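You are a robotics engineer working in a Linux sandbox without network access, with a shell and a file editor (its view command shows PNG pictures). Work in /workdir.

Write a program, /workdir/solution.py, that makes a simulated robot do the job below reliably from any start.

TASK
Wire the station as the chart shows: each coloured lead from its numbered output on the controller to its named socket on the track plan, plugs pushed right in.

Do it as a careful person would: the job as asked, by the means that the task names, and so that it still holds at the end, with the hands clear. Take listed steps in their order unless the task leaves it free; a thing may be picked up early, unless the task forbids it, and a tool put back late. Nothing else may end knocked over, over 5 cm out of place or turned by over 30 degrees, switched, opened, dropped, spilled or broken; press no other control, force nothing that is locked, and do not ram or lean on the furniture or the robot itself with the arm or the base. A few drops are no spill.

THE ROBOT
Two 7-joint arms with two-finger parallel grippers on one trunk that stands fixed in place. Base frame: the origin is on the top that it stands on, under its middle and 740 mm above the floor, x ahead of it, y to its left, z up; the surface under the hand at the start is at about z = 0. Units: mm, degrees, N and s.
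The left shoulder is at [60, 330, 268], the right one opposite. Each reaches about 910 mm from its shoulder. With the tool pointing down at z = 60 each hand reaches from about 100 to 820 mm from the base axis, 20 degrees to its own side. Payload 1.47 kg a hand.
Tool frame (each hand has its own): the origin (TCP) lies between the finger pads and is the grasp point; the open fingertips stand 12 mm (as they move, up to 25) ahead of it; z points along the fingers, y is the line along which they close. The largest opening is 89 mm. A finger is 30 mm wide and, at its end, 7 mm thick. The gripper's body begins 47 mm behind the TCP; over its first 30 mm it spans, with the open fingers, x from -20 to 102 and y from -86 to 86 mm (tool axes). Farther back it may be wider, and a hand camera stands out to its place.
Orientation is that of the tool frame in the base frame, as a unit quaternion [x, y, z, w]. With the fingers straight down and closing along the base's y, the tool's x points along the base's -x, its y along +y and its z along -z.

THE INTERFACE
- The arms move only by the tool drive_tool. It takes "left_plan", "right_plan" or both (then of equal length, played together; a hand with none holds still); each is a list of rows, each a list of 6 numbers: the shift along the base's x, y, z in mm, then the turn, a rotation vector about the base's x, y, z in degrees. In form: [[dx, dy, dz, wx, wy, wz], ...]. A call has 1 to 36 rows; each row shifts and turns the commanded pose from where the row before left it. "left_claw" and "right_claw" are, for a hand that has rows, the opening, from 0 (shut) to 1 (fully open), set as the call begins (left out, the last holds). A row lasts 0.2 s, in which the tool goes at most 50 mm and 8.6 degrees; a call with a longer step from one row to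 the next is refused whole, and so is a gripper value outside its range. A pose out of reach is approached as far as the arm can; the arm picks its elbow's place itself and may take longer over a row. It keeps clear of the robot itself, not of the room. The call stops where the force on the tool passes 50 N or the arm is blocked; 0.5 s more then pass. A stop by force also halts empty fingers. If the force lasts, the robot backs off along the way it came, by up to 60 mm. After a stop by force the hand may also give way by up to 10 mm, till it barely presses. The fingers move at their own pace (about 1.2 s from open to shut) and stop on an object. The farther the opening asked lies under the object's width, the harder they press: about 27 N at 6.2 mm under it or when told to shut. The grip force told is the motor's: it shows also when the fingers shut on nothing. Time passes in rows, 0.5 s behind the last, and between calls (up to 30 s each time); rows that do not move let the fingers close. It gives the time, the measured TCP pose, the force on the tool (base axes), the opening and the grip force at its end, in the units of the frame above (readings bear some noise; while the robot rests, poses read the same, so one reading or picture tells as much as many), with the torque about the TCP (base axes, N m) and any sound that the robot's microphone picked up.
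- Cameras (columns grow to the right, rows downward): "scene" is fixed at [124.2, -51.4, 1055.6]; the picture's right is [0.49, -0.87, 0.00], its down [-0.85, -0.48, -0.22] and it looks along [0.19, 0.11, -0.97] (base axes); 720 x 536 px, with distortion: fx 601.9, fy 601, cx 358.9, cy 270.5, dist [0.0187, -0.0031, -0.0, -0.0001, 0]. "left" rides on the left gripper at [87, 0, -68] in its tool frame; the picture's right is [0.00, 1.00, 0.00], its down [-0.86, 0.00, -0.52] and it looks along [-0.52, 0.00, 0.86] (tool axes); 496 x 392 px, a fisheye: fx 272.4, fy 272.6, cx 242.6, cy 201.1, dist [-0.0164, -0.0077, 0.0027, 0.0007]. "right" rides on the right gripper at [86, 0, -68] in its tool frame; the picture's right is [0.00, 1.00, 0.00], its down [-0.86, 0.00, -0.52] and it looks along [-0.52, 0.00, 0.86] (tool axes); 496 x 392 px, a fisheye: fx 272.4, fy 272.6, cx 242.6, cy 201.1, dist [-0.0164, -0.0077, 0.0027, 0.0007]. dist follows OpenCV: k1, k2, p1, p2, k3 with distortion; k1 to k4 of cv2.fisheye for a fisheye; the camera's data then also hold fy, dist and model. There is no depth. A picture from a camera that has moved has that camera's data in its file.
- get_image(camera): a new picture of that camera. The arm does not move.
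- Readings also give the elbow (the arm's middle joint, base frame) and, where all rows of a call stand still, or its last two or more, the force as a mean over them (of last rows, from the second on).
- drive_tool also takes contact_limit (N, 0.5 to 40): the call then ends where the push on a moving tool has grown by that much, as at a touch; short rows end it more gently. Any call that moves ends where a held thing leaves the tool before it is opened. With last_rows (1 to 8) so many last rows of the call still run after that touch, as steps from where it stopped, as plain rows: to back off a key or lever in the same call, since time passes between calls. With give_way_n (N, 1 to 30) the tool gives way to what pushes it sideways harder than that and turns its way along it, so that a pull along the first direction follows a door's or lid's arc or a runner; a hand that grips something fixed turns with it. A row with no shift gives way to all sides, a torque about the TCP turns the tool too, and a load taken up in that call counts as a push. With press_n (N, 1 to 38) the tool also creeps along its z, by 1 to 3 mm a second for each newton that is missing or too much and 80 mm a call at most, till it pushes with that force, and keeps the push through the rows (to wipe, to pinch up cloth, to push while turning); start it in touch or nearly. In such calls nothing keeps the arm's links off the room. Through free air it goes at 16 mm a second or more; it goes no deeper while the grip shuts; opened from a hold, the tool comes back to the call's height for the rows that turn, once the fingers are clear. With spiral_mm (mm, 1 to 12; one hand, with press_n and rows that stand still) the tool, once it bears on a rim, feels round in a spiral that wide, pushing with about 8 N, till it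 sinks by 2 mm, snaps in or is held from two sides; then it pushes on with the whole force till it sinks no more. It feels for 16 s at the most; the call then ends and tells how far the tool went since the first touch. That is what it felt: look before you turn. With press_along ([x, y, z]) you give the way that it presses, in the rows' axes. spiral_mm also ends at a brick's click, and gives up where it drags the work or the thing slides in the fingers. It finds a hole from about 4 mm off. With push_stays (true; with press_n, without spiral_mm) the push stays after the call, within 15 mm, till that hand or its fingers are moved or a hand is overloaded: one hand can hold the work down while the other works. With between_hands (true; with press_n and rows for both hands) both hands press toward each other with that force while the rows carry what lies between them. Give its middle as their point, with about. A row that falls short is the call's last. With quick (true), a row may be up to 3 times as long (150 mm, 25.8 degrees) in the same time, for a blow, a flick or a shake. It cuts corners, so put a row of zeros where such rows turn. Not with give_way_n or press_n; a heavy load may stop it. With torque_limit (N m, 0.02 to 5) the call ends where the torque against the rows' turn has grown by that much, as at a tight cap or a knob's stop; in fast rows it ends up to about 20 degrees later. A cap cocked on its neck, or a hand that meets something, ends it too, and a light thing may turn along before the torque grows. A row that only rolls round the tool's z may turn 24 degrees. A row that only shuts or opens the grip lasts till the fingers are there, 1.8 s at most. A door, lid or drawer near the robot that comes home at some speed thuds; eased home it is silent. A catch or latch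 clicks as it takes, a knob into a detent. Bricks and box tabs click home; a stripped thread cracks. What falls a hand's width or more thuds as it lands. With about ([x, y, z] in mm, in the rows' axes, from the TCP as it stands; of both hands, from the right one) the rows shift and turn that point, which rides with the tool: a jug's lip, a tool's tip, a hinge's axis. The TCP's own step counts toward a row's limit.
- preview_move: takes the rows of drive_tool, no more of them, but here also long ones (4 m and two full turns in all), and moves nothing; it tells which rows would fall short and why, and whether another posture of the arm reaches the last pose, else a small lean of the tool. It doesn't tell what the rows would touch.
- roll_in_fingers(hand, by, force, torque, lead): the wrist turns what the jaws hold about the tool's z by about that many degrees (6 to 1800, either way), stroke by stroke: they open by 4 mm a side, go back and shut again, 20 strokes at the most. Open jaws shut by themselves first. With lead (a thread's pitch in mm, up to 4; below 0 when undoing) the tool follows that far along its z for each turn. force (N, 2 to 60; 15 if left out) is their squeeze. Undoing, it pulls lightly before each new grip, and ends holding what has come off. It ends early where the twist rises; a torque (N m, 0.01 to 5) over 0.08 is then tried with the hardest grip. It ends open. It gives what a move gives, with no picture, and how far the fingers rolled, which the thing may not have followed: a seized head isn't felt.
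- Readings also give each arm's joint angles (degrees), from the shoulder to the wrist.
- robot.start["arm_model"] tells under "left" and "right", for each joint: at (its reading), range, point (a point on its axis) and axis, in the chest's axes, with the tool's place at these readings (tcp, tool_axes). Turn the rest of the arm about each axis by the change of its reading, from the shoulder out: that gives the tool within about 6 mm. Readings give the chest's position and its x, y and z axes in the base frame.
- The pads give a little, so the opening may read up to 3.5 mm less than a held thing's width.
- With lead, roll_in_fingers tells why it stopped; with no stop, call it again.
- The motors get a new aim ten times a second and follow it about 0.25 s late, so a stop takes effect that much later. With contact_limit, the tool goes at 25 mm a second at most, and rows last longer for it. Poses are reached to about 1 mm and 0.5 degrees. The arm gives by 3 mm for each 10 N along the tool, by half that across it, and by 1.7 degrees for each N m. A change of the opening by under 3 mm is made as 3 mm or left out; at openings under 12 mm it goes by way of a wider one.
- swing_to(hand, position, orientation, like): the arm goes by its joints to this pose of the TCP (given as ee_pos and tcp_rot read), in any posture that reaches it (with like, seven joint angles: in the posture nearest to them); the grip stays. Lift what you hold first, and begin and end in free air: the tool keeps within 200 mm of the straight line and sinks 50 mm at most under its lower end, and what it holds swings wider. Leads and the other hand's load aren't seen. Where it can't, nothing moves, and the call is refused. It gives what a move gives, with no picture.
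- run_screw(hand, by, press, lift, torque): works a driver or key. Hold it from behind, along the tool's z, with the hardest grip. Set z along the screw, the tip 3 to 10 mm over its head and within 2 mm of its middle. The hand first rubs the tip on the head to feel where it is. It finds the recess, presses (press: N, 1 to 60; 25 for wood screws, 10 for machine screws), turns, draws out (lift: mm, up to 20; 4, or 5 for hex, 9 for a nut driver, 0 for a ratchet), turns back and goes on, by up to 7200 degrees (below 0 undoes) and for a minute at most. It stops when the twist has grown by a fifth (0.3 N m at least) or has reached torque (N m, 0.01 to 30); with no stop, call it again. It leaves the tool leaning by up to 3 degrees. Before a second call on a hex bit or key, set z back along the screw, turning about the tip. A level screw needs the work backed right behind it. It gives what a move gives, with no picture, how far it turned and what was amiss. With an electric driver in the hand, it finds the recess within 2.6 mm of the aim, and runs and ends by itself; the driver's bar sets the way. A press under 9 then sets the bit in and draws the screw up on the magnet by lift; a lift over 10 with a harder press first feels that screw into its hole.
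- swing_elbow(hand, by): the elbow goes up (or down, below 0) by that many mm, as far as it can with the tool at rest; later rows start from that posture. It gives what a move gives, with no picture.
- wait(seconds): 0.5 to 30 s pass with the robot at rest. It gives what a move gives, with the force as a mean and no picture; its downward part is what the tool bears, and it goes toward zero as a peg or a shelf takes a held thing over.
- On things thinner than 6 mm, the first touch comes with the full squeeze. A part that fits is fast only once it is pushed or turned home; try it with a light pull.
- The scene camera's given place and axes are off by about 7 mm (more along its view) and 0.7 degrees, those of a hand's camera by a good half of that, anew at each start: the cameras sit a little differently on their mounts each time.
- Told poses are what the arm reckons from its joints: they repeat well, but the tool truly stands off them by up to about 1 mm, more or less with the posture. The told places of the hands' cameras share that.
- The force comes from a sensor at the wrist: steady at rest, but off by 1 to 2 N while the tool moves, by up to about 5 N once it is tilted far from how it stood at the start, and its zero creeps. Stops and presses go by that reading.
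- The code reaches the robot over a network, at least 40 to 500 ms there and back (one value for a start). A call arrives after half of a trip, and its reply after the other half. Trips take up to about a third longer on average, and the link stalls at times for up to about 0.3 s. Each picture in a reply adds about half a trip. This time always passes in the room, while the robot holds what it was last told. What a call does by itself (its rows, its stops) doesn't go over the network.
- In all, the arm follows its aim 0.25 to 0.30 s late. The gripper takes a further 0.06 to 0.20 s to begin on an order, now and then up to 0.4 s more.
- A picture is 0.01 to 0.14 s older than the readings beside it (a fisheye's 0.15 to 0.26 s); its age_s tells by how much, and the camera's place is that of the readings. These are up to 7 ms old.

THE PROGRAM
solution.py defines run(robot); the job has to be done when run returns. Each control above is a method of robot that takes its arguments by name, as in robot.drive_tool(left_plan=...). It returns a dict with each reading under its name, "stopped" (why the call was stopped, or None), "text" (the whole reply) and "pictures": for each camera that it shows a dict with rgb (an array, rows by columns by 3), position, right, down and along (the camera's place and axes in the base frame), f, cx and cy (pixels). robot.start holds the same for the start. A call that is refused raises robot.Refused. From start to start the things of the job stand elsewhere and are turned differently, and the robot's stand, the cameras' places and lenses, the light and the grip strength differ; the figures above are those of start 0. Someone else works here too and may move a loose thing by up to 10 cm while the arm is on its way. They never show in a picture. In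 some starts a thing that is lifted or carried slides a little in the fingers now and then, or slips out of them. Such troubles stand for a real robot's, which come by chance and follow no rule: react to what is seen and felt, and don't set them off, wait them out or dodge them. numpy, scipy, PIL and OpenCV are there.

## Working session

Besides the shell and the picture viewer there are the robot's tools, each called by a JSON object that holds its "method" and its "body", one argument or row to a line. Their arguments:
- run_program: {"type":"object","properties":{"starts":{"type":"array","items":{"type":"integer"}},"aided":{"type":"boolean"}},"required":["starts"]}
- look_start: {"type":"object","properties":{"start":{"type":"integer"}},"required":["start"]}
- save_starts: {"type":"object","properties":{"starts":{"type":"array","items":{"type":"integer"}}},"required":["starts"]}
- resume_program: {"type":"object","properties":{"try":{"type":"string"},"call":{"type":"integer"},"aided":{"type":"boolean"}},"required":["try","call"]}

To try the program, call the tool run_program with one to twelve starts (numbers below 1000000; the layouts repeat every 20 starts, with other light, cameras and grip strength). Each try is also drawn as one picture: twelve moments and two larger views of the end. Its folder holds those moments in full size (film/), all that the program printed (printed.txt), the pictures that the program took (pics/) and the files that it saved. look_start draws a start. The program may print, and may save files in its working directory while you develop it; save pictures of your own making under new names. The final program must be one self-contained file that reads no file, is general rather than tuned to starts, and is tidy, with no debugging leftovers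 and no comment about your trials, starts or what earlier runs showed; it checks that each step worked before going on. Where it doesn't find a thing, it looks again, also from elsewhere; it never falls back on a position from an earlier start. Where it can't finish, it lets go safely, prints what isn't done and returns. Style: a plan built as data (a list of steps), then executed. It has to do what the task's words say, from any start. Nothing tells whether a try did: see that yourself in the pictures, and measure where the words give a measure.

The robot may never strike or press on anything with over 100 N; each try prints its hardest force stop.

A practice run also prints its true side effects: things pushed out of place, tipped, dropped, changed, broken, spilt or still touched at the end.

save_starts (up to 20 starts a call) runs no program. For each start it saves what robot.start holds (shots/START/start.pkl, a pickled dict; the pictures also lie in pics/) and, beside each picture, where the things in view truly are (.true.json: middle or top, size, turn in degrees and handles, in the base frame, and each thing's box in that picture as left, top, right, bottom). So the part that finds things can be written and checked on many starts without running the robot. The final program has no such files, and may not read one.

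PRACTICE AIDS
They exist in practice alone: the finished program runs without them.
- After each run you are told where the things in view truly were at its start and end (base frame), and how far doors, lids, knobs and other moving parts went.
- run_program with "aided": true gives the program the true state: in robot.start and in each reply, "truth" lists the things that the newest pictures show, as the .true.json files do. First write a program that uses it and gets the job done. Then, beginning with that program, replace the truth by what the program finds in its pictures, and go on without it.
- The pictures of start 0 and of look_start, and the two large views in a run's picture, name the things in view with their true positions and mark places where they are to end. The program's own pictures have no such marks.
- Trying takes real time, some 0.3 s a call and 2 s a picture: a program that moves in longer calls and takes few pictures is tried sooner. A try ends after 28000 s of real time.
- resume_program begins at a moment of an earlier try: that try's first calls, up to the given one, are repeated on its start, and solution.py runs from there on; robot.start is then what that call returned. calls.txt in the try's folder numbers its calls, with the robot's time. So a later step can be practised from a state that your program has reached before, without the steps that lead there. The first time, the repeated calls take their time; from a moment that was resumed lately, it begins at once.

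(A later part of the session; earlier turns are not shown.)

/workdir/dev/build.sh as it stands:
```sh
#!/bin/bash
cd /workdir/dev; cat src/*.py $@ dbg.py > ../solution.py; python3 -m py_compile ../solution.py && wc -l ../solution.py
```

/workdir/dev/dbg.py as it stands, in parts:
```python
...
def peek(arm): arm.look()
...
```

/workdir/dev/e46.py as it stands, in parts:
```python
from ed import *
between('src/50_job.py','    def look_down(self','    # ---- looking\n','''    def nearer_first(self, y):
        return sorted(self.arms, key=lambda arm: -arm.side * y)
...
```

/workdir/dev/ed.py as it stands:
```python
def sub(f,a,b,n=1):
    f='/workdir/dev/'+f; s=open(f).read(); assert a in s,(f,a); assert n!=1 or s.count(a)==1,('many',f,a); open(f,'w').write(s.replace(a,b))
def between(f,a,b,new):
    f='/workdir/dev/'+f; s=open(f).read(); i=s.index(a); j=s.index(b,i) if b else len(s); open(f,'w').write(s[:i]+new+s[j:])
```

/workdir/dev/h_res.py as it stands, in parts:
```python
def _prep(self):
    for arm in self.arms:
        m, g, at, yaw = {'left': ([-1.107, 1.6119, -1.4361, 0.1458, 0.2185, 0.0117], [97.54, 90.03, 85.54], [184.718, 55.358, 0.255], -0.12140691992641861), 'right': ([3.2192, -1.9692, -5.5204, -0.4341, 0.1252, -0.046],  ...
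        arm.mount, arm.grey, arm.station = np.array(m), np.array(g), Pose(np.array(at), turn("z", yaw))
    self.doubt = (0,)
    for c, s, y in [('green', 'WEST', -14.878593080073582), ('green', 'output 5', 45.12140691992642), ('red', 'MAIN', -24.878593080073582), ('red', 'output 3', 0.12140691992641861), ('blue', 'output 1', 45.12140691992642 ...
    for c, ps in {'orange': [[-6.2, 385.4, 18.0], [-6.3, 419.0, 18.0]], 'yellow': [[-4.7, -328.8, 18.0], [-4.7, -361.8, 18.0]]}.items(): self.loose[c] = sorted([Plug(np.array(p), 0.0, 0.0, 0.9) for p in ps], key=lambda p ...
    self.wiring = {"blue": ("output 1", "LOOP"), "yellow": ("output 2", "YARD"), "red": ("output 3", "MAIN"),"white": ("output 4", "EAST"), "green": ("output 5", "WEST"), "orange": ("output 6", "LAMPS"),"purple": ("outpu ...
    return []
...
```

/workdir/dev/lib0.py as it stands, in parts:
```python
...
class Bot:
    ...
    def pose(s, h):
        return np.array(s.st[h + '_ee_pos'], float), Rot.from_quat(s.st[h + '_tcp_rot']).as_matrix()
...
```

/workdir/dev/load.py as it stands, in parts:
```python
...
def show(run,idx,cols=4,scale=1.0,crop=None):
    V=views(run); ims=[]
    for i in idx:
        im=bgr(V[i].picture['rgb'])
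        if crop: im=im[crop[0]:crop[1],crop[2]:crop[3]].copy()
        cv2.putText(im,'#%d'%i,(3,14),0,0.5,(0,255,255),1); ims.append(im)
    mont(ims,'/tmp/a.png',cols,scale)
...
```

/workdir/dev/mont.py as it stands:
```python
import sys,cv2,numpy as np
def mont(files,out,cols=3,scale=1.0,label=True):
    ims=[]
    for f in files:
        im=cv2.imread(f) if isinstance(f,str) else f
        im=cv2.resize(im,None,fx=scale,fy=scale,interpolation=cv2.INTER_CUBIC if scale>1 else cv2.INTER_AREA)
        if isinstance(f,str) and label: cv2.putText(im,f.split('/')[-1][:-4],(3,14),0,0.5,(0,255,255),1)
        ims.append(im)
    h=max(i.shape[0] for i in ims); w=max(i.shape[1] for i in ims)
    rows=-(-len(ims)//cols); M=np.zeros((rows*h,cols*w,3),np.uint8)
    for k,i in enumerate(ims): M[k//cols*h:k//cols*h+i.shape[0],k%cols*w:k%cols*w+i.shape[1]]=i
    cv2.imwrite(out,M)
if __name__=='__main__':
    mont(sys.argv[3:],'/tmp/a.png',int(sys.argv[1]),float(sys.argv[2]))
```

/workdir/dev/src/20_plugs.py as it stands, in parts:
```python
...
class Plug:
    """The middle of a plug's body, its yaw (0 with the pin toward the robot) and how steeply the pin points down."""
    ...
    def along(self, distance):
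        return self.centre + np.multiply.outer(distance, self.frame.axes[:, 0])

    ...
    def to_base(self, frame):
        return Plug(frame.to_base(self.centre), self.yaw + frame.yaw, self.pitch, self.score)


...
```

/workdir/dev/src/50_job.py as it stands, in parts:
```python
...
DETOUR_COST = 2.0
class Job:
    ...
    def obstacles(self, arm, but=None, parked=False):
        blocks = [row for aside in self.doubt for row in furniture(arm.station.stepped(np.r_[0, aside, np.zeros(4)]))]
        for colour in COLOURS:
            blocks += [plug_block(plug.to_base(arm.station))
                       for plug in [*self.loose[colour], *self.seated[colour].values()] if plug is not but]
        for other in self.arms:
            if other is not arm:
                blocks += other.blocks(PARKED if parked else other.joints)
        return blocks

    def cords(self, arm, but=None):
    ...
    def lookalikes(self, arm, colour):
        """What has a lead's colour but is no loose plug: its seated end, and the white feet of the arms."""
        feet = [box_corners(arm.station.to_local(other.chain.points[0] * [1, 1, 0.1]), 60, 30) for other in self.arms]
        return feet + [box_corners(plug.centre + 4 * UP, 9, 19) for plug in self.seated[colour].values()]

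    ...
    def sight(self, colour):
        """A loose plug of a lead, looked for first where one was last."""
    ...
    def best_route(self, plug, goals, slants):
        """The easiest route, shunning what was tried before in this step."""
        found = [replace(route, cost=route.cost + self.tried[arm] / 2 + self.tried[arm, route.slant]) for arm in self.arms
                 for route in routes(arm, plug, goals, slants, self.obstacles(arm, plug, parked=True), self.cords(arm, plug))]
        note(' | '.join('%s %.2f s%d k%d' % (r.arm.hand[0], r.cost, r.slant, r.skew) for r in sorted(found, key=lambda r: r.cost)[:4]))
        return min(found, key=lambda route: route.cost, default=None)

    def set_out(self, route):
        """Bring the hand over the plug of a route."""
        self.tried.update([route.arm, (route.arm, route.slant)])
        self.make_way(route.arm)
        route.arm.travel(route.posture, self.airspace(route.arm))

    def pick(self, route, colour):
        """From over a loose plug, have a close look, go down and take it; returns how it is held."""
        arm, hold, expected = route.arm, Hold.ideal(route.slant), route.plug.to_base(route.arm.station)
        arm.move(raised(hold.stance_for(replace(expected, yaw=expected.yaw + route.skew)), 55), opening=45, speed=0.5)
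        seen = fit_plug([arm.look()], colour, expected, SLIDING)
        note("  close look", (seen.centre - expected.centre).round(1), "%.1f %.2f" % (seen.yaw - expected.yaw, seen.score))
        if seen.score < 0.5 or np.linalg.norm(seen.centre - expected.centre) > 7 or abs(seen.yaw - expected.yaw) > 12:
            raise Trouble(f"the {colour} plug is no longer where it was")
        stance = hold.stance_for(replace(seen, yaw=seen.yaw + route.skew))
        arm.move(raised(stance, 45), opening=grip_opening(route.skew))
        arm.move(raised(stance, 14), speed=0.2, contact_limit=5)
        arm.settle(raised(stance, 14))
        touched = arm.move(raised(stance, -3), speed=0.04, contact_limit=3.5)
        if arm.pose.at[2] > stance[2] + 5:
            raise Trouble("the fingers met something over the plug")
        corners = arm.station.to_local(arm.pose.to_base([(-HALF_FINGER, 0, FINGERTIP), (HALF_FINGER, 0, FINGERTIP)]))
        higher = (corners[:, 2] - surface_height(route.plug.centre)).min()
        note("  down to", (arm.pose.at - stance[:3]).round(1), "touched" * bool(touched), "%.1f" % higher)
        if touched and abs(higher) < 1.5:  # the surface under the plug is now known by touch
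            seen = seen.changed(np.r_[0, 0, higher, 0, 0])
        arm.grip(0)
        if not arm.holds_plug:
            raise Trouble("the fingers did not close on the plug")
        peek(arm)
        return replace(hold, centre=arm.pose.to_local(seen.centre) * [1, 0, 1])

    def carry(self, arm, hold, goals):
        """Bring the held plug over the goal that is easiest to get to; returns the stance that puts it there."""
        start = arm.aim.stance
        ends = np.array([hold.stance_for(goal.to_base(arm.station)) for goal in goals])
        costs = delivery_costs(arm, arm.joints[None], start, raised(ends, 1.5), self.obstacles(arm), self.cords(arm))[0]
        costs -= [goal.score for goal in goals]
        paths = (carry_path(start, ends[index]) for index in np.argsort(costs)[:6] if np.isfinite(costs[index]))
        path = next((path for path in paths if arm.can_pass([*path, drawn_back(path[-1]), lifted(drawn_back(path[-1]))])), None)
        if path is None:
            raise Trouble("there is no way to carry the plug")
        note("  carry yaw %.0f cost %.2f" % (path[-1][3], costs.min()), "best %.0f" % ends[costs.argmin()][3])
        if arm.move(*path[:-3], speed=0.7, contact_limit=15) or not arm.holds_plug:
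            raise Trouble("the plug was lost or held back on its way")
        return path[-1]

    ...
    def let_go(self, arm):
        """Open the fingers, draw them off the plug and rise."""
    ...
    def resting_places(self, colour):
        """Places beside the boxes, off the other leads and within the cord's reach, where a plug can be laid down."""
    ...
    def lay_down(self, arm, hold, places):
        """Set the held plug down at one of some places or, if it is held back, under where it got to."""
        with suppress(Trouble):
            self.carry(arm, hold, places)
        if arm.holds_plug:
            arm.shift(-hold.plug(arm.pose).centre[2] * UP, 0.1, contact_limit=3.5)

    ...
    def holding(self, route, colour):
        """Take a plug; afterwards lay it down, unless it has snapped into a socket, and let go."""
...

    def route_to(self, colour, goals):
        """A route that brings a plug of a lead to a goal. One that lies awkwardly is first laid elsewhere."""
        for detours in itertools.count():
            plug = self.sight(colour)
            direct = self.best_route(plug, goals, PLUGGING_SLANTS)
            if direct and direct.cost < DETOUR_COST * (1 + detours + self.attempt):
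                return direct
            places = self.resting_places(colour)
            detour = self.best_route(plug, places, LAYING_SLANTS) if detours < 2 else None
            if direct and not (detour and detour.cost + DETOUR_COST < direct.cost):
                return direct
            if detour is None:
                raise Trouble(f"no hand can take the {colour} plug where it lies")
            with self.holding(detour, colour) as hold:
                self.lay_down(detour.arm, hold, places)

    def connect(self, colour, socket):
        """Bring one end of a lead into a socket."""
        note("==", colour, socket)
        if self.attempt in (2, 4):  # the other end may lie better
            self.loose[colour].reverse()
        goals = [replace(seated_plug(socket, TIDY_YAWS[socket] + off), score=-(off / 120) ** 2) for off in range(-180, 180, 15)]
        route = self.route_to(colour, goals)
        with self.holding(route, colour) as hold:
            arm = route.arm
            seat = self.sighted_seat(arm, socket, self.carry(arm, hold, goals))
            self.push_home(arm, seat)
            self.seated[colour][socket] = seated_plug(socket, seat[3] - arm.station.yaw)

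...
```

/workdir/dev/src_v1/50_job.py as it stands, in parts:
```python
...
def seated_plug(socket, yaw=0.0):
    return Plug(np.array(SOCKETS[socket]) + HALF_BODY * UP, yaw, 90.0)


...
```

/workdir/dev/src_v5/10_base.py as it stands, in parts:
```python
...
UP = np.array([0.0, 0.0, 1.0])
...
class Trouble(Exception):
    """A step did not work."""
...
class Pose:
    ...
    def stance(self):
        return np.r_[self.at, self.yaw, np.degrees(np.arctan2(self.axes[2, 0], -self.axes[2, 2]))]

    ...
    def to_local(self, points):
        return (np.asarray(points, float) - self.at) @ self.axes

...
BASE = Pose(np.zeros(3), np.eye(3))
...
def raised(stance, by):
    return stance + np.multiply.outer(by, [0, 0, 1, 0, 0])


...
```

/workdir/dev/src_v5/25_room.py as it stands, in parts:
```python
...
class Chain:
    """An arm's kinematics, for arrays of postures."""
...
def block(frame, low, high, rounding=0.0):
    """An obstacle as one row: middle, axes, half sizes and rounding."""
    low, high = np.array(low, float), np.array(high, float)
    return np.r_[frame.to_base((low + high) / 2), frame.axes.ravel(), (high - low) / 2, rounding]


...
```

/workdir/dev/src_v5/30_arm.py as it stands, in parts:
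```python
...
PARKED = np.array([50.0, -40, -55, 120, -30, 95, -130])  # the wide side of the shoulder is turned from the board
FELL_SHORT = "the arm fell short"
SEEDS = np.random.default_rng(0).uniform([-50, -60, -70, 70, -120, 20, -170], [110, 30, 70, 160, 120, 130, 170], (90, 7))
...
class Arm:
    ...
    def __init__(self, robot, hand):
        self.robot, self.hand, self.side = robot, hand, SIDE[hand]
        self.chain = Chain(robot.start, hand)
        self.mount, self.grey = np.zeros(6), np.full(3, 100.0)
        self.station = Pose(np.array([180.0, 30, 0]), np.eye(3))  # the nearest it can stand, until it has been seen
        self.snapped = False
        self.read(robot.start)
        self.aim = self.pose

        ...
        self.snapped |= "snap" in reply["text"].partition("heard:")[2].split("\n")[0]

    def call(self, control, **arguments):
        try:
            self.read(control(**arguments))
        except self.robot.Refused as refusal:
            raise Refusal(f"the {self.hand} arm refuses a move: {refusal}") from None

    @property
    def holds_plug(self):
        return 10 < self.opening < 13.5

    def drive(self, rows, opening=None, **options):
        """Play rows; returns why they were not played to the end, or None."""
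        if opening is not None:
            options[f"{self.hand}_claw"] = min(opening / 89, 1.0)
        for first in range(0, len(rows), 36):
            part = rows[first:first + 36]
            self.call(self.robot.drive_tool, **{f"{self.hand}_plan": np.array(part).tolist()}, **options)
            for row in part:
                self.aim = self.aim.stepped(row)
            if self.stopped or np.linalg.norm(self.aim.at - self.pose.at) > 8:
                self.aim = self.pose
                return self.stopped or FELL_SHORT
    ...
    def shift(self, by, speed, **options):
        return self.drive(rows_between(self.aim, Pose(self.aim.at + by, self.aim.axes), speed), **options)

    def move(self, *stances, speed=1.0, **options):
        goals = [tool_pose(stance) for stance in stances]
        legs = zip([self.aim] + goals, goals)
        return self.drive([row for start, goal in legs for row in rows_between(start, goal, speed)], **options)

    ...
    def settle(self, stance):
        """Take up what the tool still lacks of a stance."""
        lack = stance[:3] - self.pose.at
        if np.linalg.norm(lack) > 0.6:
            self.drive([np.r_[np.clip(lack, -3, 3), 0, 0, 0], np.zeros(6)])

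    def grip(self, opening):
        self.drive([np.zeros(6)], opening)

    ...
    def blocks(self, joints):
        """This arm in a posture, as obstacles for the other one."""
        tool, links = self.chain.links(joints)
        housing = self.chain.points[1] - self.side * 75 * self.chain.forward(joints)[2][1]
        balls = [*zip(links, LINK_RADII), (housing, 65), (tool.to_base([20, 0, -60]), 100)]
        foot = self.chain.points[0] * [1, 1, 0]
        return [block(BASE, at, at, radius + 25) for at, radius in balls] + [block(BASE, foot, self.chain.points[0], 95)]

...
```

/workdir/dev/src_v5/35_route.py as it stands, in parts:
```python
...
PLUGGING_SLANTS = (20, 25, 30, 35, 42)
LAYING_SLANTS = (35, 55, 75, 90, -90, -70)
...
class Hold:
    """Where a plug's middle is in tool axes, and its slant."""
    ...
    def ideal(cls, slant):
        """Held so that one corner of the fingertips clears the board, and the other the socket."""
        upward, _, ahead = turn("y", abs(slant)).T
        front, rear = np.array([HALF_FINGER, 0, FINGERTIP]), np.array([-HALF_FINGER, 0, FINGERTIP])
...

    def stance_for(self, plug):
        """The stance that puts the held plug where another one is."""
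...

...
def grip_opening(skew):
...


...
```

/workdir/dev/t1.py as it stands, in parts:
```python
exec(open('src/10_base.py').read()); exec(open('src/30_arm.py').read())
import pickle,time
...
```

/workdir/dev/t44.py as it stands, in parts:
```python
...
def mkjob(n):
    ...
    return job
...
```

```bash
cd /workdir/dev; ./build.sh; sed 's/left hand would fall short: //; s/; no clear.*//' /workdir/runs/029_start7/printed.txt | cut -c1-170
```

```text
1479 ../solution.py
0 60 38 row 3 (row 3: the arm would meet the robot's body; short by 123.0 mm and 0.0 degrees
0 60 75 row 3 (row 3: the arm would meet the robot's body; short by 123.0 mm and 0.0 degrees
0 60 110 row 3 (row 3: the arm would meet the robot's body; short by 113.0 mm and 0.0 degrees
0 60 150 row 3 (row 3: the arm would meet the robot's body; short by 113.0 mm and 0.0 degrees
-30 60 38 row 3 (row 3: the arm would meet the robot's body; short by 130.0 mm and 0.0 degrees
-30 60 75 row 3 (row 3: the arm would meet the robot's body; short by 130.0 mm and 0.0 degrees
-30 60 110 row 3 (row 3: the arm would meet the robot's body; short by 125.0 mm and 0.0 degrees
-30 60 150 row 3 (row 3: the arm would meet the robot's body; short by 119.0 mm and 0.0 degrees
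-60 57 38 row 3 (row 3: the arm would meet the robot's body; short by 126.0 mm and 0.0 degrees
-60 57 75 row 3 (row 3: the arm would meet the robot's body; short by 127.0 mm and 0.0 degrees
-60 57 110 row 3 (row 3: the arm would meet the robot's body; short by 119.0 mm and 0.0 degrees
-60 57 150 row 3 (row 3: the arm would meet the robot's body; short by 114.0 mm and 0.0 degrees
-70 48 38 row 3 (row 3: the arm would meet the robot's body; short by 139.0 mm and 0.0 degrees
-70 48 75 row 3 (row 3: the arm would meet the robot's body; short by 138.0 mm and 0.0 degrees
-70 48 110 row 3 (row 3: the arm would meet the robot's body; short by 117.0 mm and 0.0 degrees
-70 48 150 row 3 (row 3: the arm would meet the robot's body; short by 114.0 mm and 0.0 degrees
0 0 38 row 3 (row 3: the arm would meet the robot's body; short by 225.0 mm and 0.0 degrees
0 0 75 row 3 (row 3: the arm would meet the robot's body; short by 211.0 mm and 0.0 degrees
0 0 110 row 3 (row 3: the arm would meet the robot's body; short by 190.0 mm and 0.0 degrees
0 0 150 row 3 (row 3: the arm would meet the robot's body; short by 180.0 mm and 0.0 degrees
-60 0 38 row 3 (row 3: the arm would meet the robot's body; short by 200.0 mm and 0.0 degrees
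-60 0 75 row 3 (row 3: joint 2, 4 at its end (1 is at the shoulder); short by 167.0 mm and 0.0 degrees
-60 0 110 row 3 (row 3: joint 2, 4 at its end (1 is at the shoulder); short by 139.0 mm and 0.0 degrees
-60 0 150 row 3 (row 3: the arm would meet the robot's body; short by 136.0 mm and 0.0 degrees
30 60 38 row 3 (row 3: the arm would meet the robot's body; short by 130.0 mm and 0.0 degrees
30 60 75 row 3 (row 3: the arm would meet the robot's body; short by 130.0 mm and 0.0 degrees
30 60 110 row 3 (row 3: the arm would meet the robot's body; short by 130.0 mm and 0.0 degrees
30 60 150 row 3 (row 3: the arm would meet the robot's body; short by 148.0 mm and 0.0 degrees
cpu 0 t 2 calls 1
```

```bash
cd /workdir/dev; cat > e47.py <<'E'
from ed import *
J='src/50_job.py'
sub(J,'''        for other in self.arms:
            if other is not arm:
                blocks += other.blocks(PARKED if parked else other.joints)
        return blocks
''','''        for other in self.arms:
            if other is not arm:
                blocks += other.blocks(PARKED if parked else other.joints)
        return blocks + [block(BASE, arm.foot, arm.foot + 70 * UP, FOOT_RADIUS)]
''')
sub(J,'arm.station.to_local(other.chain.points[0] * [1, 1, 0.1])','arm.station.to_local(other.foot + 27 * UP)')
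A='src/30_arm.py'
sub(A,'''        foot = self.chain.points[0] * [1, 1, 0]
        return [block(BASE, at, at, radius + 25) for at, radius in balls] + [block(BASE, foot, self.chain.points[0], 95)]''',
'''        return [block(BASE, at, at, radius + 25) for at, radius in balls] + [block(BASE, self.foot, self.chain.points[0], 95)]''')
sub(A,'''        self.chain = Chain(robot.start, hand)
''','''        self.chain = Chain(robot.start, hand)
        self.foot = self.chain.points[0] * [1, 1, 0]
''')
sub(A,'''FELL_SHORT = ''','''FOOT_RADIUS = 86.0  # the robot lets a hand no nearer to the axis of an arm's foot
FELL_SHORT = ''')
sub(A,'''    @property
    def holds_plug(self):
        return 10 < self.opening < 13.5
''','''    @property
    def holds_plug(self):
        return 10 < self.opening < 13.5

    @property
    def holds_lead(self):
        return 1 < self.opening < 13.5
''')
sub(J,'''    def pick(self, route, colour):''','''    def reach_down(self, route, stance):
        """Bring the open fingers down to a stance; returns whether they touched the surface there."""
        arm = route.arm
        arm.move(raised(stance, 45), opening=grip_opening(route.skew), speed=0.5)
        arm.move(raised(stance, 14), speed=0.2, contact_limit=5)
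        arm.settle(raised(stance, 14))
        touched = arm.move(raised(stance, -3), speed=0.04, contact_limit=3.5)
        if arm.pose.at[2] > stance[2] + 5:
            raise Trouble("the fingers met something over the plug")
        return touched

    def pick(self, route, colour):''')
between(J,'''        arm.move(raised(stance, 45), opening=grip_opening(route.skew))
''','        corners = arm.station','''        touched = self.reach_down(route, stance)
''')
sub(J,'''        if arm.move(*path[:-3], speed=0.7, contact_limit=15) or not arm.holds_plug:
''','''        opening = arm.opening
        if arm.move(*path[:-3], speed=0.7, contact_limit=15) or arm.opening < opening - 2:
''')
sub(J,'''        if arm.holds_plug:
            arm.shift(-hold.plug''','''        if arm.holds_lead:
            arm.shift(-hold.plug''')
sub(J,'''                if arm.holds_plug:
                    self.lay_down(arm, hold, [origin]''','''                if arm.holds_lead:
                    self.lay_down(arm, hold, [origin]''')
between(J,'    def route_to(self','    def connect(self','''    def move_by_cord(self, plug, places):
        """Take the cord behind a plug that no hand can get at, and lay it at one of some places."""
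        cord = replace(plug, centre=plug.along(-35))
        route = self.best_route(cord, places, LAYING_SLANTS)
        if route is None:
            raise Trouble("no hand can take the plug where it lies")
        arm, hold = route.arm, Hold.ideal(route.slant)
        self.set_out(route)
        try:
            self.reach_down(route, hold.stance_for(replace(cord, yaw=cord.yaw + route.skew).to_base(arm.station)))
            arm.grip(0)
            peek(arm)
            if not arm.holds_lead:
                raise Trouble("the fingers did not close on the cord")
            self.lay_down(arm, hold, places)
        finally:
            self.let_go(arm)

    def route_to(self, colour, goals):
        """A route that brings a plug of a lead to a goal. One that lies awkwardly is first laid elsewhere."""
        for detours in range(3):
            plug = self.sight(colour)
            direct = self.best_route(plug, goals, PLUGGING_SLANTS)
            if direct and (detours == 2 or direct.cost < DETOUR_COST * (1 + detours + self.attempt)):
                return direct
            places = self.resting_places(colour)
            detour = self.best_route(plug, places, LAYING_SLANTS)
            if direct and not (detour and detour.cost + DETOUR_COST < direct.cost):
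                return direct
            if detour:
                with self.holding(detour, colour) as hold:
                    self.lay_down(detour.arm, hold, places)
            else:
                self.move_by_cord(plug, places)
        raise Trouble(f"the {colour} plug keeps lying awkwardly")

''')
E
python3 e47.py && ./build.sh h_res.py; cat > t48.py <<'E'
from t44 import *
job=mkjob(7)
for c,s in (('green','WEST'),('green','output 5'),('red','MAIN'),('red','output 3'),('blue','LOOP'),('blue','output 1'),('purple','SIGNAL'),('purple','output 7'),('white','output 4')): job.seated[c][s]=seated_plug(s)
goals=[replace(seated_plug('EAST', -60 + off), score=-(off / 120) ** 2) for off in range(-180, 180, 15)]
for p in ((-26,274.6,-70),(-16,282,-42),(-19,282,-42),(-22,282,-42),(-25,282,-45),(-7,255,0),(-7,288,0),(-40,260,-70),(-45,230,-90)):
    plug=Plug(np.array([*p[:2],18.]),p[2]); print(p)
    job.best_route(plug,goals,PLUGGING_SLANTS); job.best_route(plug,job.resting_places('white'),LAYING_SLANTS)
    job.best_route(replace(plug,centre=plug.along(-35)),job.resting_places('white'),LAYING_SLANTS)
E
python3 t48.py
```

```text
1522 ../solution.py
(-26, 274.6, -70)


l 0.72 s55 k0 | r 1.03 s-70 k20 | l 1.15 s-70 k10 | l 1.39 s35 k20
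(-16, 282, -42)
l 0.66 s25 k0 | l 0.74 s30 k0 | l 0.78 s20 k0 | l 0.90 s35 k0
l 0.22 s35 k0 | l 1.32 s55 k0 | l 2.12 s-70 k0 | r 2.37 s35 k30
l 0.06 s55 k0 | l 0.07 s35 k0 | r 0.14 s35 k0 | r 0.37 s-70 k0
(-19, 282, -42)
l 0.61 s25 k10 | l 0.74 s30 k10 | l 0.79 s20 k10 | l 1.04 s35 k0
l 0.37 s35 k0 | l 1.86 s55 k10 | l 2.40 s-70 k10
l 0.06 s55 k0 | l 0.07 s35 k0 | r 0.14 s35 k0 | r 0.37 s-70 k0
(-22, 282, -42)
l 1.47 s30 k20 | l 1.50 s25 k20 | l 1.57 s35 k20 | l 1.90 s42 k20
l 0.97 s35 k20 | l 3.09 s-70 k20
l 0.07 s35 k0 | l 0.08 s55 k0 | r 0.14 s35 k0 | r 0.37 s-70 k0
(-25, 282, -45)


l 0.07 s35 k0 | r 0.15 s35 k0 | l 0.18 s55 k0 | r 0.37 s-70 k0
(-7, 255, 0)
l 0.73 s35 k0 | l 0.95 s30 k0 | r 0.95 s35 k-10 | l 1.02 s25 k10
l 0.08 s35 k0 | r 0.33 s35 k-10 | r 0.51 s-70 k0 | l 0.57 s55 k0
l 0.03 s55 k0 | l 0.36 s-70 k0 | r 0.43 s55 k-10 | r 0.72 s-90 k0
(-7, 288, 0)
l 0.60 s30 k0 | l 0.73 s35 k0 | l 1.07 s42 k0 | l 1.18 s25 k0
l 0.08 s35 k0 | l 0.64 s55 k0 | r 0.77 s35 k-10 | l 1.07 s-70 k0
l 0.03 s55 k0 | l 0.36 s-70 k0 | l 0.54 s35 k0 | r 0.80 s-90 k0
(-40, 260, -70)


l 1.41 s55 k0 | l 2.13 s-70 k10 | r 2.78 s-70 k30
(-45, 230, -90)


l 1.31 s55 k0 | l 1.70 s-70 k0 | r 1.81 s-70 k10
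```

{"method": "resume_program", "body": {
  "try": "027_start87",
  "call": 388
}}

```text
start 87: the program ran to its end; ended at 1529 s after 492 calls; force stops 0; side effects: none; picture: runs/030_start87/film.png
truly, at the start (base frame, mm): red lead middle [288.0, -150.0, 14.0]; red plug middle [178.0, -133.0, 18.0], turned 90.0 degrees; red plug middle [178.0, -166.0, 18.0], turned 90.0 degrees; blue lead middle [288.0, 327.0, 14.0]; blue plug middle [178.0, 344.0, 18.0], turned 90.0 degrees; blue plug middle [178.0, 311.0, 18.0], turned 90.0 degrees; yellow lead middle [289.0, -290.0, 14.0]; yellow plug middle [178.0, -273.0, 18.0], turned 90.0 degrees; yellow plug middle [178.0, -306.0, 18.0], turned 90.0 degrees; green lead middle [288.0, 260.0, 14.0]; green plug middle [178.0, 277.0, 18.0], turned 90.0 degrees; green plug middle [178.0, 244.0, 18.0], turned 90.0 degrees; white lead middle [288.0, 394.0, 14.0]; white plug middle [178.0, 411.0, 18.0], turned 90.0 degrees; white plug middle [178.0, 378.0, 18.0], turned 90.0 degrees; purple lead middle [289.0, -220.0, 14.0]
truly, at the end (base frame, mm): red lead middle [230.0, 16.0, 70.0]; red plug middle [297.0, 55.0, 52.0], turned 63.0 degrees; red plug middle [184.0, 97.0, 61.0], turned 89.0 degrees; blue lead middle [299.0, 125.0, 66.0]; blue plug middle [337.0, 60.0, 51.0], turned 30.0 degrees; blue plug middle [184.0, 181.0, 62.0], turned 134.0 degrees; yellow lead middle [260.0, 29.0, 80.0]; yellow plug middle [365.0, -30.0, 51.0], turned 75.0 degrees; yellow plug middle [184.0, 139.0, 61.0], turned 105.0 degrees; green lead middle [221.0, 74.0, 85.0]; green plug middle [184.0, 13.0, 62.0], turned 46.0 degrees; green plug middle [297.0, 140.0, 51.0], turned 76.0 degrees; white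 lead middle [257.0, -7.0, 67.0]; white plug middle [184.0, 55.0, 63.0], turned 165.0 degrees; white plug middle [297.0, -30.0, 54.0], turned -151.0 degrees; purple lead middle [275.0, -26.0, 70.0]
The station is wired.
cpu 44 t 1529 calls 481
```

```bash
cd /workdir/runs; grep -v 'swing' 030_start87/trace.txt | cut -c1-190 | sed -n '1,110p'; grep 'seated?\|== press\|TROUBLE\|comb' 030_start87/trace.txt | cut -c1-260
```

```text
== white EAST
   .3 l look #0
   .7 l look #1
  plug? white 1 [189.1  62.3  44. ] yaw 253.2 pitch 25.0  0.73 0.78
   .10 l look #2
   .13 l look #3
  plug? white 1 [267.4 127.7  96. ] yaw 339.2 pitch 50.0  0.60 0.69
  plug? white 2 [222.9   0.9 141.9] yaw 86.4 pitch -14.1  0.55 0.61
  plug? white 2 [229.2 -16.4 130.8] yaw 75.2 pitch -43.6  0.50 0.65
  plug? white 2 [234.8 -26.8 122. ] yaw 73.8 pitch -46.5  0.49 0.64
  plug? white 2 [233.4  89.  122.2] yaw 282.0 pitch 5.1  0.48 0.53
  plug? white 1 [256.3 122.8 110. ] yaw -7.0 pitch 25.0  0.46 0.69
   .16 l look #4
   .19 l look #5
  plug? white 2 [-26.1 275.2  16.9] yaw 290.9 pitch 6.8  0.85 0.71
   .23 l look #6
   .26 l look #7
  plug? white 2 [-26.1 274.3  16.2] yaw 289.1 pitch 6.9  0.88 0.70


l 0.80 s35 k-10 | r 1.03 s35 k20 | r 1.25 s-70 k20 | l 1.26 s55 k0
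   .29 t758 l n=3  at 172.9 279.3 90.8 err -0.4 0.3 -0.4/0.2 F -0.7 -0.5 0.9 op 26.0 J [135, -60, -82, 157, -47, 110, -152] 
   .30 t760 l n=4 {'contact_limit': 5} at 173.4 278.5 75.3 err 0.1 -0.5 15.1/0.5 F -0.6 0.0 3.5 op 26.0 J [136, -60, -85, 158, -50, 107, -152] stopped in row 4 (left hand): the force on the 
   .31 t761 l n=2  at 172.5 279.3 72.6 err -0.8 0.3 0.3/0.2 F -0.5 0.2 5.3 op 26.0 J [136, -60, -86, 158, -50, 107, -152] 
   .32 t763 l n=16 {'contact_limit': 3.5} at 172.9 278.5 71.8 err -0.4 -0.5 28.6/1.3 F -0.8 0.5 5.7 op 26.0 J [136, -60, -86, 158, -51, 106, -152] stopped in row 3 (left hand): the force on 
   .33 t764 l n=1  at 172.9 278.5 71.8 err 0.0 0.0 0.0/0.0 F -0.7 0.4 5.8 op 26.0 J [136, -60, -86, 158, -51, 106, -152] 
   .34 t766 l n=5 {'contact_limit': 6} at 176.9 249.8 97.8 err -0.6 0.8 -0.6/1.4 F -0.9 -0.5 0.3 op 26.0 J [142, -58, -84, 152, -44, 108, -151] 
   .35 t769 l n=7 {'contact_limit': 6} at 176.8 249.9 154.8 err -0.7 0.9 -0.2/1.4 F -0.7 -0.6 0.5 op 26.0 J [138, -58, -72, 150, -36, 116, -152] 
   .37 l look #8
TROUBLE the fingers met something over the plug
== white EAST
   .41 l look #9
   .44 l look #10
  plug? white 2 [-26.  274.2  17.5] yaw 285.8 pitch -25.0  0.86 0.67



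TROUBLE no hand can take the plug where it lies
== white EAST
   .47 l look #11
   .50 l look #12
  plug? white 2 [-26.5 274.6  15.3] yaw 291.0 pitch 11.4  0.90 0.71


r 1.70 s35 k0 | l 1.95 s35 k0 | r 2.46 s-70 k20 | l 2.54 s-70 k0
   .56 t799 r n=3  at 176.0 282.9 97.3 err 0.1 0.5 0.6/0.3 F 1.2 -0.6 1.1 op 22.8 J [24, 44, 54, 122, -2, -3, -51] 
   .57 t801 r n=4 {'contact_limit': 5} at 175.7 282.5 66.0 err -0.2 0.1 0.3/0.3 F 1.1 0.1 0.9 op 22.8 J [26, 48, 51, 122, -3, -6, -52] 
   .58 t804 r n=10 {'contact_limit': 3.5} at 175.9 282.6 48.4 err -0.0 0.2 -0.3/0.4 F 0.7 -0.5 0.4 op 22.8 J [27, 50, 49, 121, -4, -8, -53] 
   .59 t806 r n=1  at 175.9 282.7 48.4 err -0.0 0.3 -0.3/0.4 F 0.7 -0.4 0.6 op 1.2 J [27, 50, 49, 121, -4, -8, -53] 
   .61 r look #13
  carry yaw 0 cost 0.83 best 0
   .62 t831 r n=34 {'contact_limit': 15} at 204.2 -184.8 155.2 err -0.5 0.2 0.2/0.3 F 0.9 0.8 -1.1 op 0.4 J [-66, 67, 94, 140, -20, 95, -113] 
   .63 t833 r n=1  at 204.4 -185.3 155.1 err -0.3 -0.3 0.1/0.4 F 0.8 0.4 -0.7 op 22.4 J [-66, 67, 94, 140, -20, 95, -113] 
   .64 t835 r n=5 {'contact_limit': 6} at 237.1 -185.3 177.8 err -0.4 -0.3 -0.1/0.5 F 1.1 0.5 -1.0 op 22.4 J [-63, 66, 95, 132, -18, 100, -114] 
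   .66 r look #14
   .73 l look #15
   .76 l look #16
  plug? white 2 [ 86.  150.1  58.2] yaw 19.5 pitch -6.8  0.62 0.66
   .80 l look #17
   .83 l look #18
  plug? white 2 [133.3  92.3  54. ] yaw -2.6 pitch -10.3  0.52 0.55
   .86 l look #19
   .89 l look #20
  plug? white 1 [147.2 128.4 110. ] yaw 79.4 pitch -25.0  0.61 0.57
   .92 l look #21
   .95 l look #22
  plug? white 2 [250.8  75.9 101.7] yaw 258.1 pitch 19.5  0.59 0.69
  plug? white 2 [258.1  76.7  90.7] yaw 274.7 pitch -1.3  0.57 0.71
  plug? white 1 [261.8 142.6  94. ] yaw 26.5 pitch 25.0  0.55 0.60
  plug? white 1 [309.  149.4   6. ] yaw 104.5 pitch 0.0  0.55 0.61
  plug? white 2 [249.3  76.4 102.9] yaw 263.9 pitch 5.2  0.51 0.66
  plug? white 2 [ 94.8 137.   52.9] yaw 257.2 pitch 6.6  0.51 0.46
  plug? white 2 [163.7  58.5 115.6] yaw 90.3 pitch 5.1  0.47 0.51
  plug? white 2 [135.2  94.4  74.3] yaw -15.1 pitch 27.2  0.47 0.52
   .98 l look #23
   .101 l look #24
   .105 l look #25
   .109 l look #26
  plug? white 1 [-218.8  284.3    6. ] yaw 28.6 pitch -25.0  0.79 0.76
   .112 l look #27
   .116 l look #28
  plug? white 1 [-175.9  285.2   72. ] yaw 165.8 pitch 50.0  0.65 0.75



TROUBLE no hand can take the plug where it lies
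== white EAST
SWING the left arm refuses a move: it found no way there; nothing moved [58, -99, -46, 166, -46, 112, -99] None
   .122 l look #29
SWING the left arm refuses a move: it found no way there; nothing moved [58, -98, -46, 166, -46, 111, -101] None
   .127 l look #30
  plug? white 1 [-152.1  264.7  104. ] yaw 88.7 pitch 0.0  0.57 0.66
   .131 l look #31
TROUBLE no camera can get over the plug
== white EAST
   .137 l look #32
SWING the left arm refuses a move: it found no way there; nothing moved [58, -98, -46, 166, -46, 111, -100] None
   .142 l look #33
  plug? white 2 [-186.9  291.8   41.6] yaw 87.2 pitch 65.6  0.70 0.55
  plug? white 1 [-164.9  276.7   84. ] yaw 83.6 pitch 0.0  0.61 0.65
   .146 l look #34
TROUBLE no camera can get over the plug
== white EAST
   .151 l look #35
SWING the left arm refuses a move: it found no way there; nothing moved [58, -98, -46, 166, -46, 111, -100] None
   .156 l look #36
  plug? white 2 [-181.2  298.    58.3] yaw 86.3 pitch 65.4  0.63 0.44
  plug? white 2 [-186.8  291.9   42.1] yaw 87.9 pitch 65.7  0.60 0.51
   .162 l look #37
   .165 l look #38
TROUBLE the fingers met something over the plug
TROUBLE no hand can take the plug where it lies
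TROUBLE no hand can take the plug where it lies
TROUBLE no camera can get over the plug
TROUBLE no camera can get over the plug
TROUBLE no camera can get over the plug
  seated? {'MAIN': -2.0, 'output 3': -0.5, 'LAMPS': 1.0, 'output 6': 0.0, 'YARD': -0.5, 'output 2': 0.5, 'WEST': -0.5, 'output 5': 0.0, 'output 1': 0.0, 'LOOP': 1.0, 'output 7': -1.0, 'SIGNAL': 0.5, 'output 4': 1.5}
  seated? {'MAIN': -2.0, 'output 3': -0.5, 'LAMPS': 0.5, 'output 6': 0.0, 'YARD': -1.0, 'output 2': 0.5, 'WEST': -1.5, 'output 5': 0.0, 'output 1': 0.0, 'LOOP': 0.5, 'output 7': -1.0, 'SIGNAL': 0.0, 'output 4': 1.5, 'EAST': 1.5}
```

```bash
cd /workdir/runs; n=$(grep -n '== white EAST' 030_start87/trace.txt | tail -1 | cut -d: -f1); sed -n "$n,\$p" 030_start87/trace.txt | grep -v swing | cut -c1-170 | head -60; cd ../dev; python3 -c "
from load import *
show('030_start87',[8,13,14,17,18,21],cols=3,scale=1.0)"
```

```text
== white EAST
   .361 l look #76
SWING the left arm refuses a move: it found no way there; nothing moved [58, -98, -46, 166, -46, 110, -100] None
   .366 l look #77
  plug? white 1 [-162.   275.2   88. ] yaw 85.4 pitch 0.0  0.62 0.66
   .371 l look #78
   .375 l look #79
  plug? white 1 [-194.2  257.6   36. ] yaw 167.8 pitch -25.0  0.71 0.69
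   .378 l look #80
   .381 l look #81
  plug? white 1 [149.7  74.4  98. ] yaw 270.5 pitch 0.0  0.53 0.57
   .384 l look #82
   .387 l look #83
   .391 l look #84
   .394 l look #85
  plug? white 1 [ 90.2 142.4  44. ] yaw 256.9 pitch 0.0  0.57 0.62
   .398 l look #86
   .402 l look #87
  plug? white 1 [ 181.7 -154.9   18. ] yaw 170.9 pitch 50.0  0.55 0.50
  plug? white 2 [ 150.9 -124.4   46.5] yaw 301.1 pitch -5.4  0.46 0.51
  plug? white 2 [-35.5 -86.7  43.8] yaw 53.4 pitch 47.7  0.46 0.30
   .409 r look #88
   .412 r look #89
  plug? white 2 [ -31.5 -182.    18.7] yaw -2.4 pitch 2.9  0.96 0.82
   .415 r look #90
   .418 r look #91
  plug? white 2 [ -31.9 -182.4   19.6] yaw -3.8 pitch -0.9  0.87 0.81
r 1.05 s35 k-10 | r 1.09 s42 k-10 | r 1.12 s25 k-20 | l 1.18 s35 k-10
   .420 t1425 r n=3  at 171.9 -132.4 94.9 err -0.3 -0.1 -0.4/0.2 F 0.9 0.7 -0.7 op 44.8 J [116, -55, -95, 151, -14, 69, -116] 
   .422 r look #92
  close look [-0.  -0.1  0. ] 1.4 0.77
   .423 t1428 r n=1  at 172.1 -132.1 85.4 err -0.2 -0.2 0.1/0.3 F 0.3 0.7 -1.1 op 24.8 J [118, -55, -98, 150, -15, 68, -116] 
   .424 t1430 r n=4 {'contact_limit': 5} at 172.3 -132.3 54.1 err -0.0 -0.4 -0.2/0.2 F 0.5 0.5 -1.1 op 24.8 J [123, -56, -105, 150, -19, 64, -118] 
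   .425 t1433 r n=10 {'contact_limit': 3.5} at 172.0 -131.9 38.7 err -0.3 0.0 1.4/0.3 F 0.5 0.9 0.0 op 25.2 J [126, -56, -109, 149, -20, 62, -118] stopped in row 10 (righ
  down to [-0.3  0.  -1.6] touched -0.6
   .426 t1434 r n=1  at 172.0 -132.0 38.8 err 0.0 -0.1 0.1/0.0 F 0.4 0.9 -0.1 op 12.0 J [126, -56, -109, 149, -20, 62, -118] 
   .428 r look #93
  carry yaw -60 cost 0.62 best -60
   .429 t1448 r n=34 {'contact_limit': 15} at 287.1 -11.0 154.9 err -0.1 1.0 -0.1/0.4 F -0.6 0.9 0.4 op 12.0 J [99, 8, -31, 123, -24, 74, -41] 
   .431 r look #94
  socket [ 1.7 -0.1  0. ]
   .432 t1454 r n=10 {'contact_limit': 8} at 287.5 -12.2 85.8 err -0.0 0.6 -0.6/0.4 F -0.2 0.0 1.1 op 12.0 J [99, 17, -32, 127, -21, 63, -40] 
   .433 t1455 r n=2  at 287.3 -13.5 87.0 err -0.3 -0.2 0.0/0.4 F -0.2 -0.1 0.8 op 12.0 J [99, 16, -32, 127, -21, 63, -40] 
  hop (0, 0)
   .434 t1457 r n=28 {'contact_limit': 3.5} at 287.2 -12.1 79.9 err -0.4 1.2 30.5/0.4 F -0.7 -0.4 1.3 op 12.0 J [99, 17, -32, 127, -21, 62, -40] stopped in row 8 (right h
    push 3.5 short 8.5 [-0.7  0. ] 
   .435 t1458 r n=23 {'contact_limit': 9} at 286.9 -11.2 80.5 err -0.3 0.9 31.1/0.2 F -0.3 2.0 2.4 op 12.0 J [99, 17, -32, 127, -21, 62, -40] stopped in row 3 (right hand
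    push 9 short 9.1 [-1.7  0.2] 
   .436 t1461 r n=23 {'contact_limit': 16} at 286.7 -11.3 73.9 err -0.2 -0.1 24.5/0.2 F -0.2 2.5 1.2 op 12.0 J [98, 18, -31, 127, -21, 61, -39] stopped in row 11 (right h
    push 16 short 2.5 [-1.7  0. ] SNAP
   .437 t1464 r n=18 {'contact_limit': 25} at 286.5 -11.1 74.1 err -0.2 0.2 24.7/0.6 F -0.8 2.1 4.0 op 12.0 J [98, 18, -31, 127, -21, 61, -39] stopped in row 8 (right han
    push 25 short 2.7 [-1.9 -0.1] SNAP
   .438 t1465 r n=1  at 286.8 -13.1 73.1 err 0.3 -2.0 -1.0/0.5 F -0.8 0.1 0.7 op 22.8 J [98, 18, -31, 127, -21, 61, -40] 
   .439 t1467 r n=5 {'contact_limit': 6} at 275.7 7.1 105.9 err 0.8 -1.8 -0.9/0.5 F -0.1 0.3 0.3 op 22.8 J [99, 16, -29, 122, -20, 68, -40] 
   .440 t1470 r n=6 {'contact_limit': 6} at 275.7 6.7 153.5 err 0.8 -2.2 -1.5/0.5 F -0.2 0.1 0.3 op 22.8 J [99, 11, -29, 120, -22, 75, -40] 
   .442 r look #95
   .449 l look #96
   .453 l look #97
   .456 l look #98
   .459 l look #99
```

View /tmp/a.png

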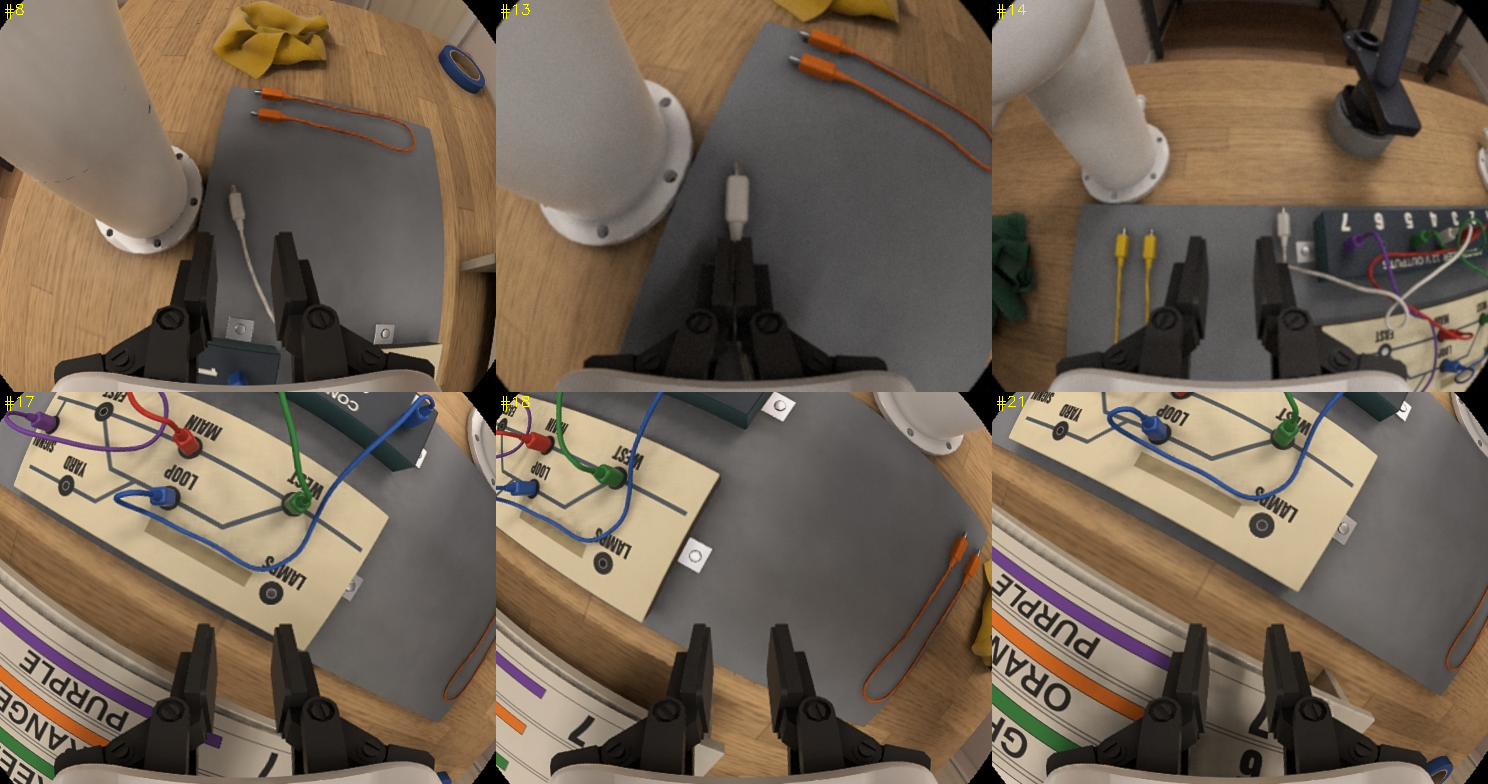

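```bash
cd /workdir/runs; ls 030_start87 027_start99; head -c 600 027_start99/printed.txt; cd ../dev; cat insp.py iset.py | head -60; python3 -c "
from load import *
show('030_start87',[93,94,95,-1,-2,-3,-4,-5,-6],cols=3,scale=1.0)"
```

```text
027_start99:
calls.txt
film
film.png
log.pkl
pics
printed.txt
solution.py
trace.txt

030_start87:
calls.txt
film
film.png
log.pkl
pics
printed.txt
solution.py
trace.txt
The station is wired.
cpu 46 t 1060 calls 595
# collects the low inspection views of all runs: list of (run, round, views, {(colour,socket):plug})
from load import *
def collect(pat):
    out=[]
    for d in sorted(glob.glob(f'/workdir/runs/{pat}')):
        run=d.split('/')[-1]; V=views(run); L=open(d+'/trace.txt').read().split('\n'); looks=[]; yaws={}; seated={}; rnd=0; prev=''
        for l in L:
            if l.startswith('== '): key=tuple(l[3:].split(' ',1))
            if l.startswith('  carry'): yaw=float(l.split()[2])
            if 'push 2' in l and 'SNAP' in l and key[0]!='press': yaws[key]=yaw
            if 'look #' in l: looks.append(int(l.split('#')[1]))
            if 'seated?' in l:
                if 'seated?' not in prev:
                    vs=[V[i].within(V[i].station) for i in looks[-8:]]; out.append((run,rnd,vs,{})); rnd+=1
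                w=l.split(); k=(w[1],w[2] if w[2]!='output' else 'output '+w[3]); out[-1][3][k]=seated_plug(k[1],yaws[k]-V[-1].station.yaw)
            prev=l
    return out
def patch(v,plug,img,px=.25):
    t=v.camera.at-plug.centre; a=unit(np.cross(UP,t)); ahead=unit(t*[1,1,0])
    return v.sample(img,plug.centre-13*UP+6*ahead+np.arange(44,-12,-px)[:,None,None]*UP+np.arange(-14,14,px)[None,:,None]*a)
from load import *
def iset(*files):
    out=[]
    for f in files:
      for run,rnd,vs,plugs,lifts in pickle.load(open(f,'rb')):
        V=[]
        for e in vs:
            v=View(e['picture'],Pose(*e['tool']),e['opening'],np.zeros(6),e['grey']); v.camera=Pose(*e['cam']); v.hand=e['hand']; V.append(v)
        out.append((run,rnd,V,{k:Plug(c,y,90.) for k,(c,y) in plugs.items()},lifts))
    return out
```

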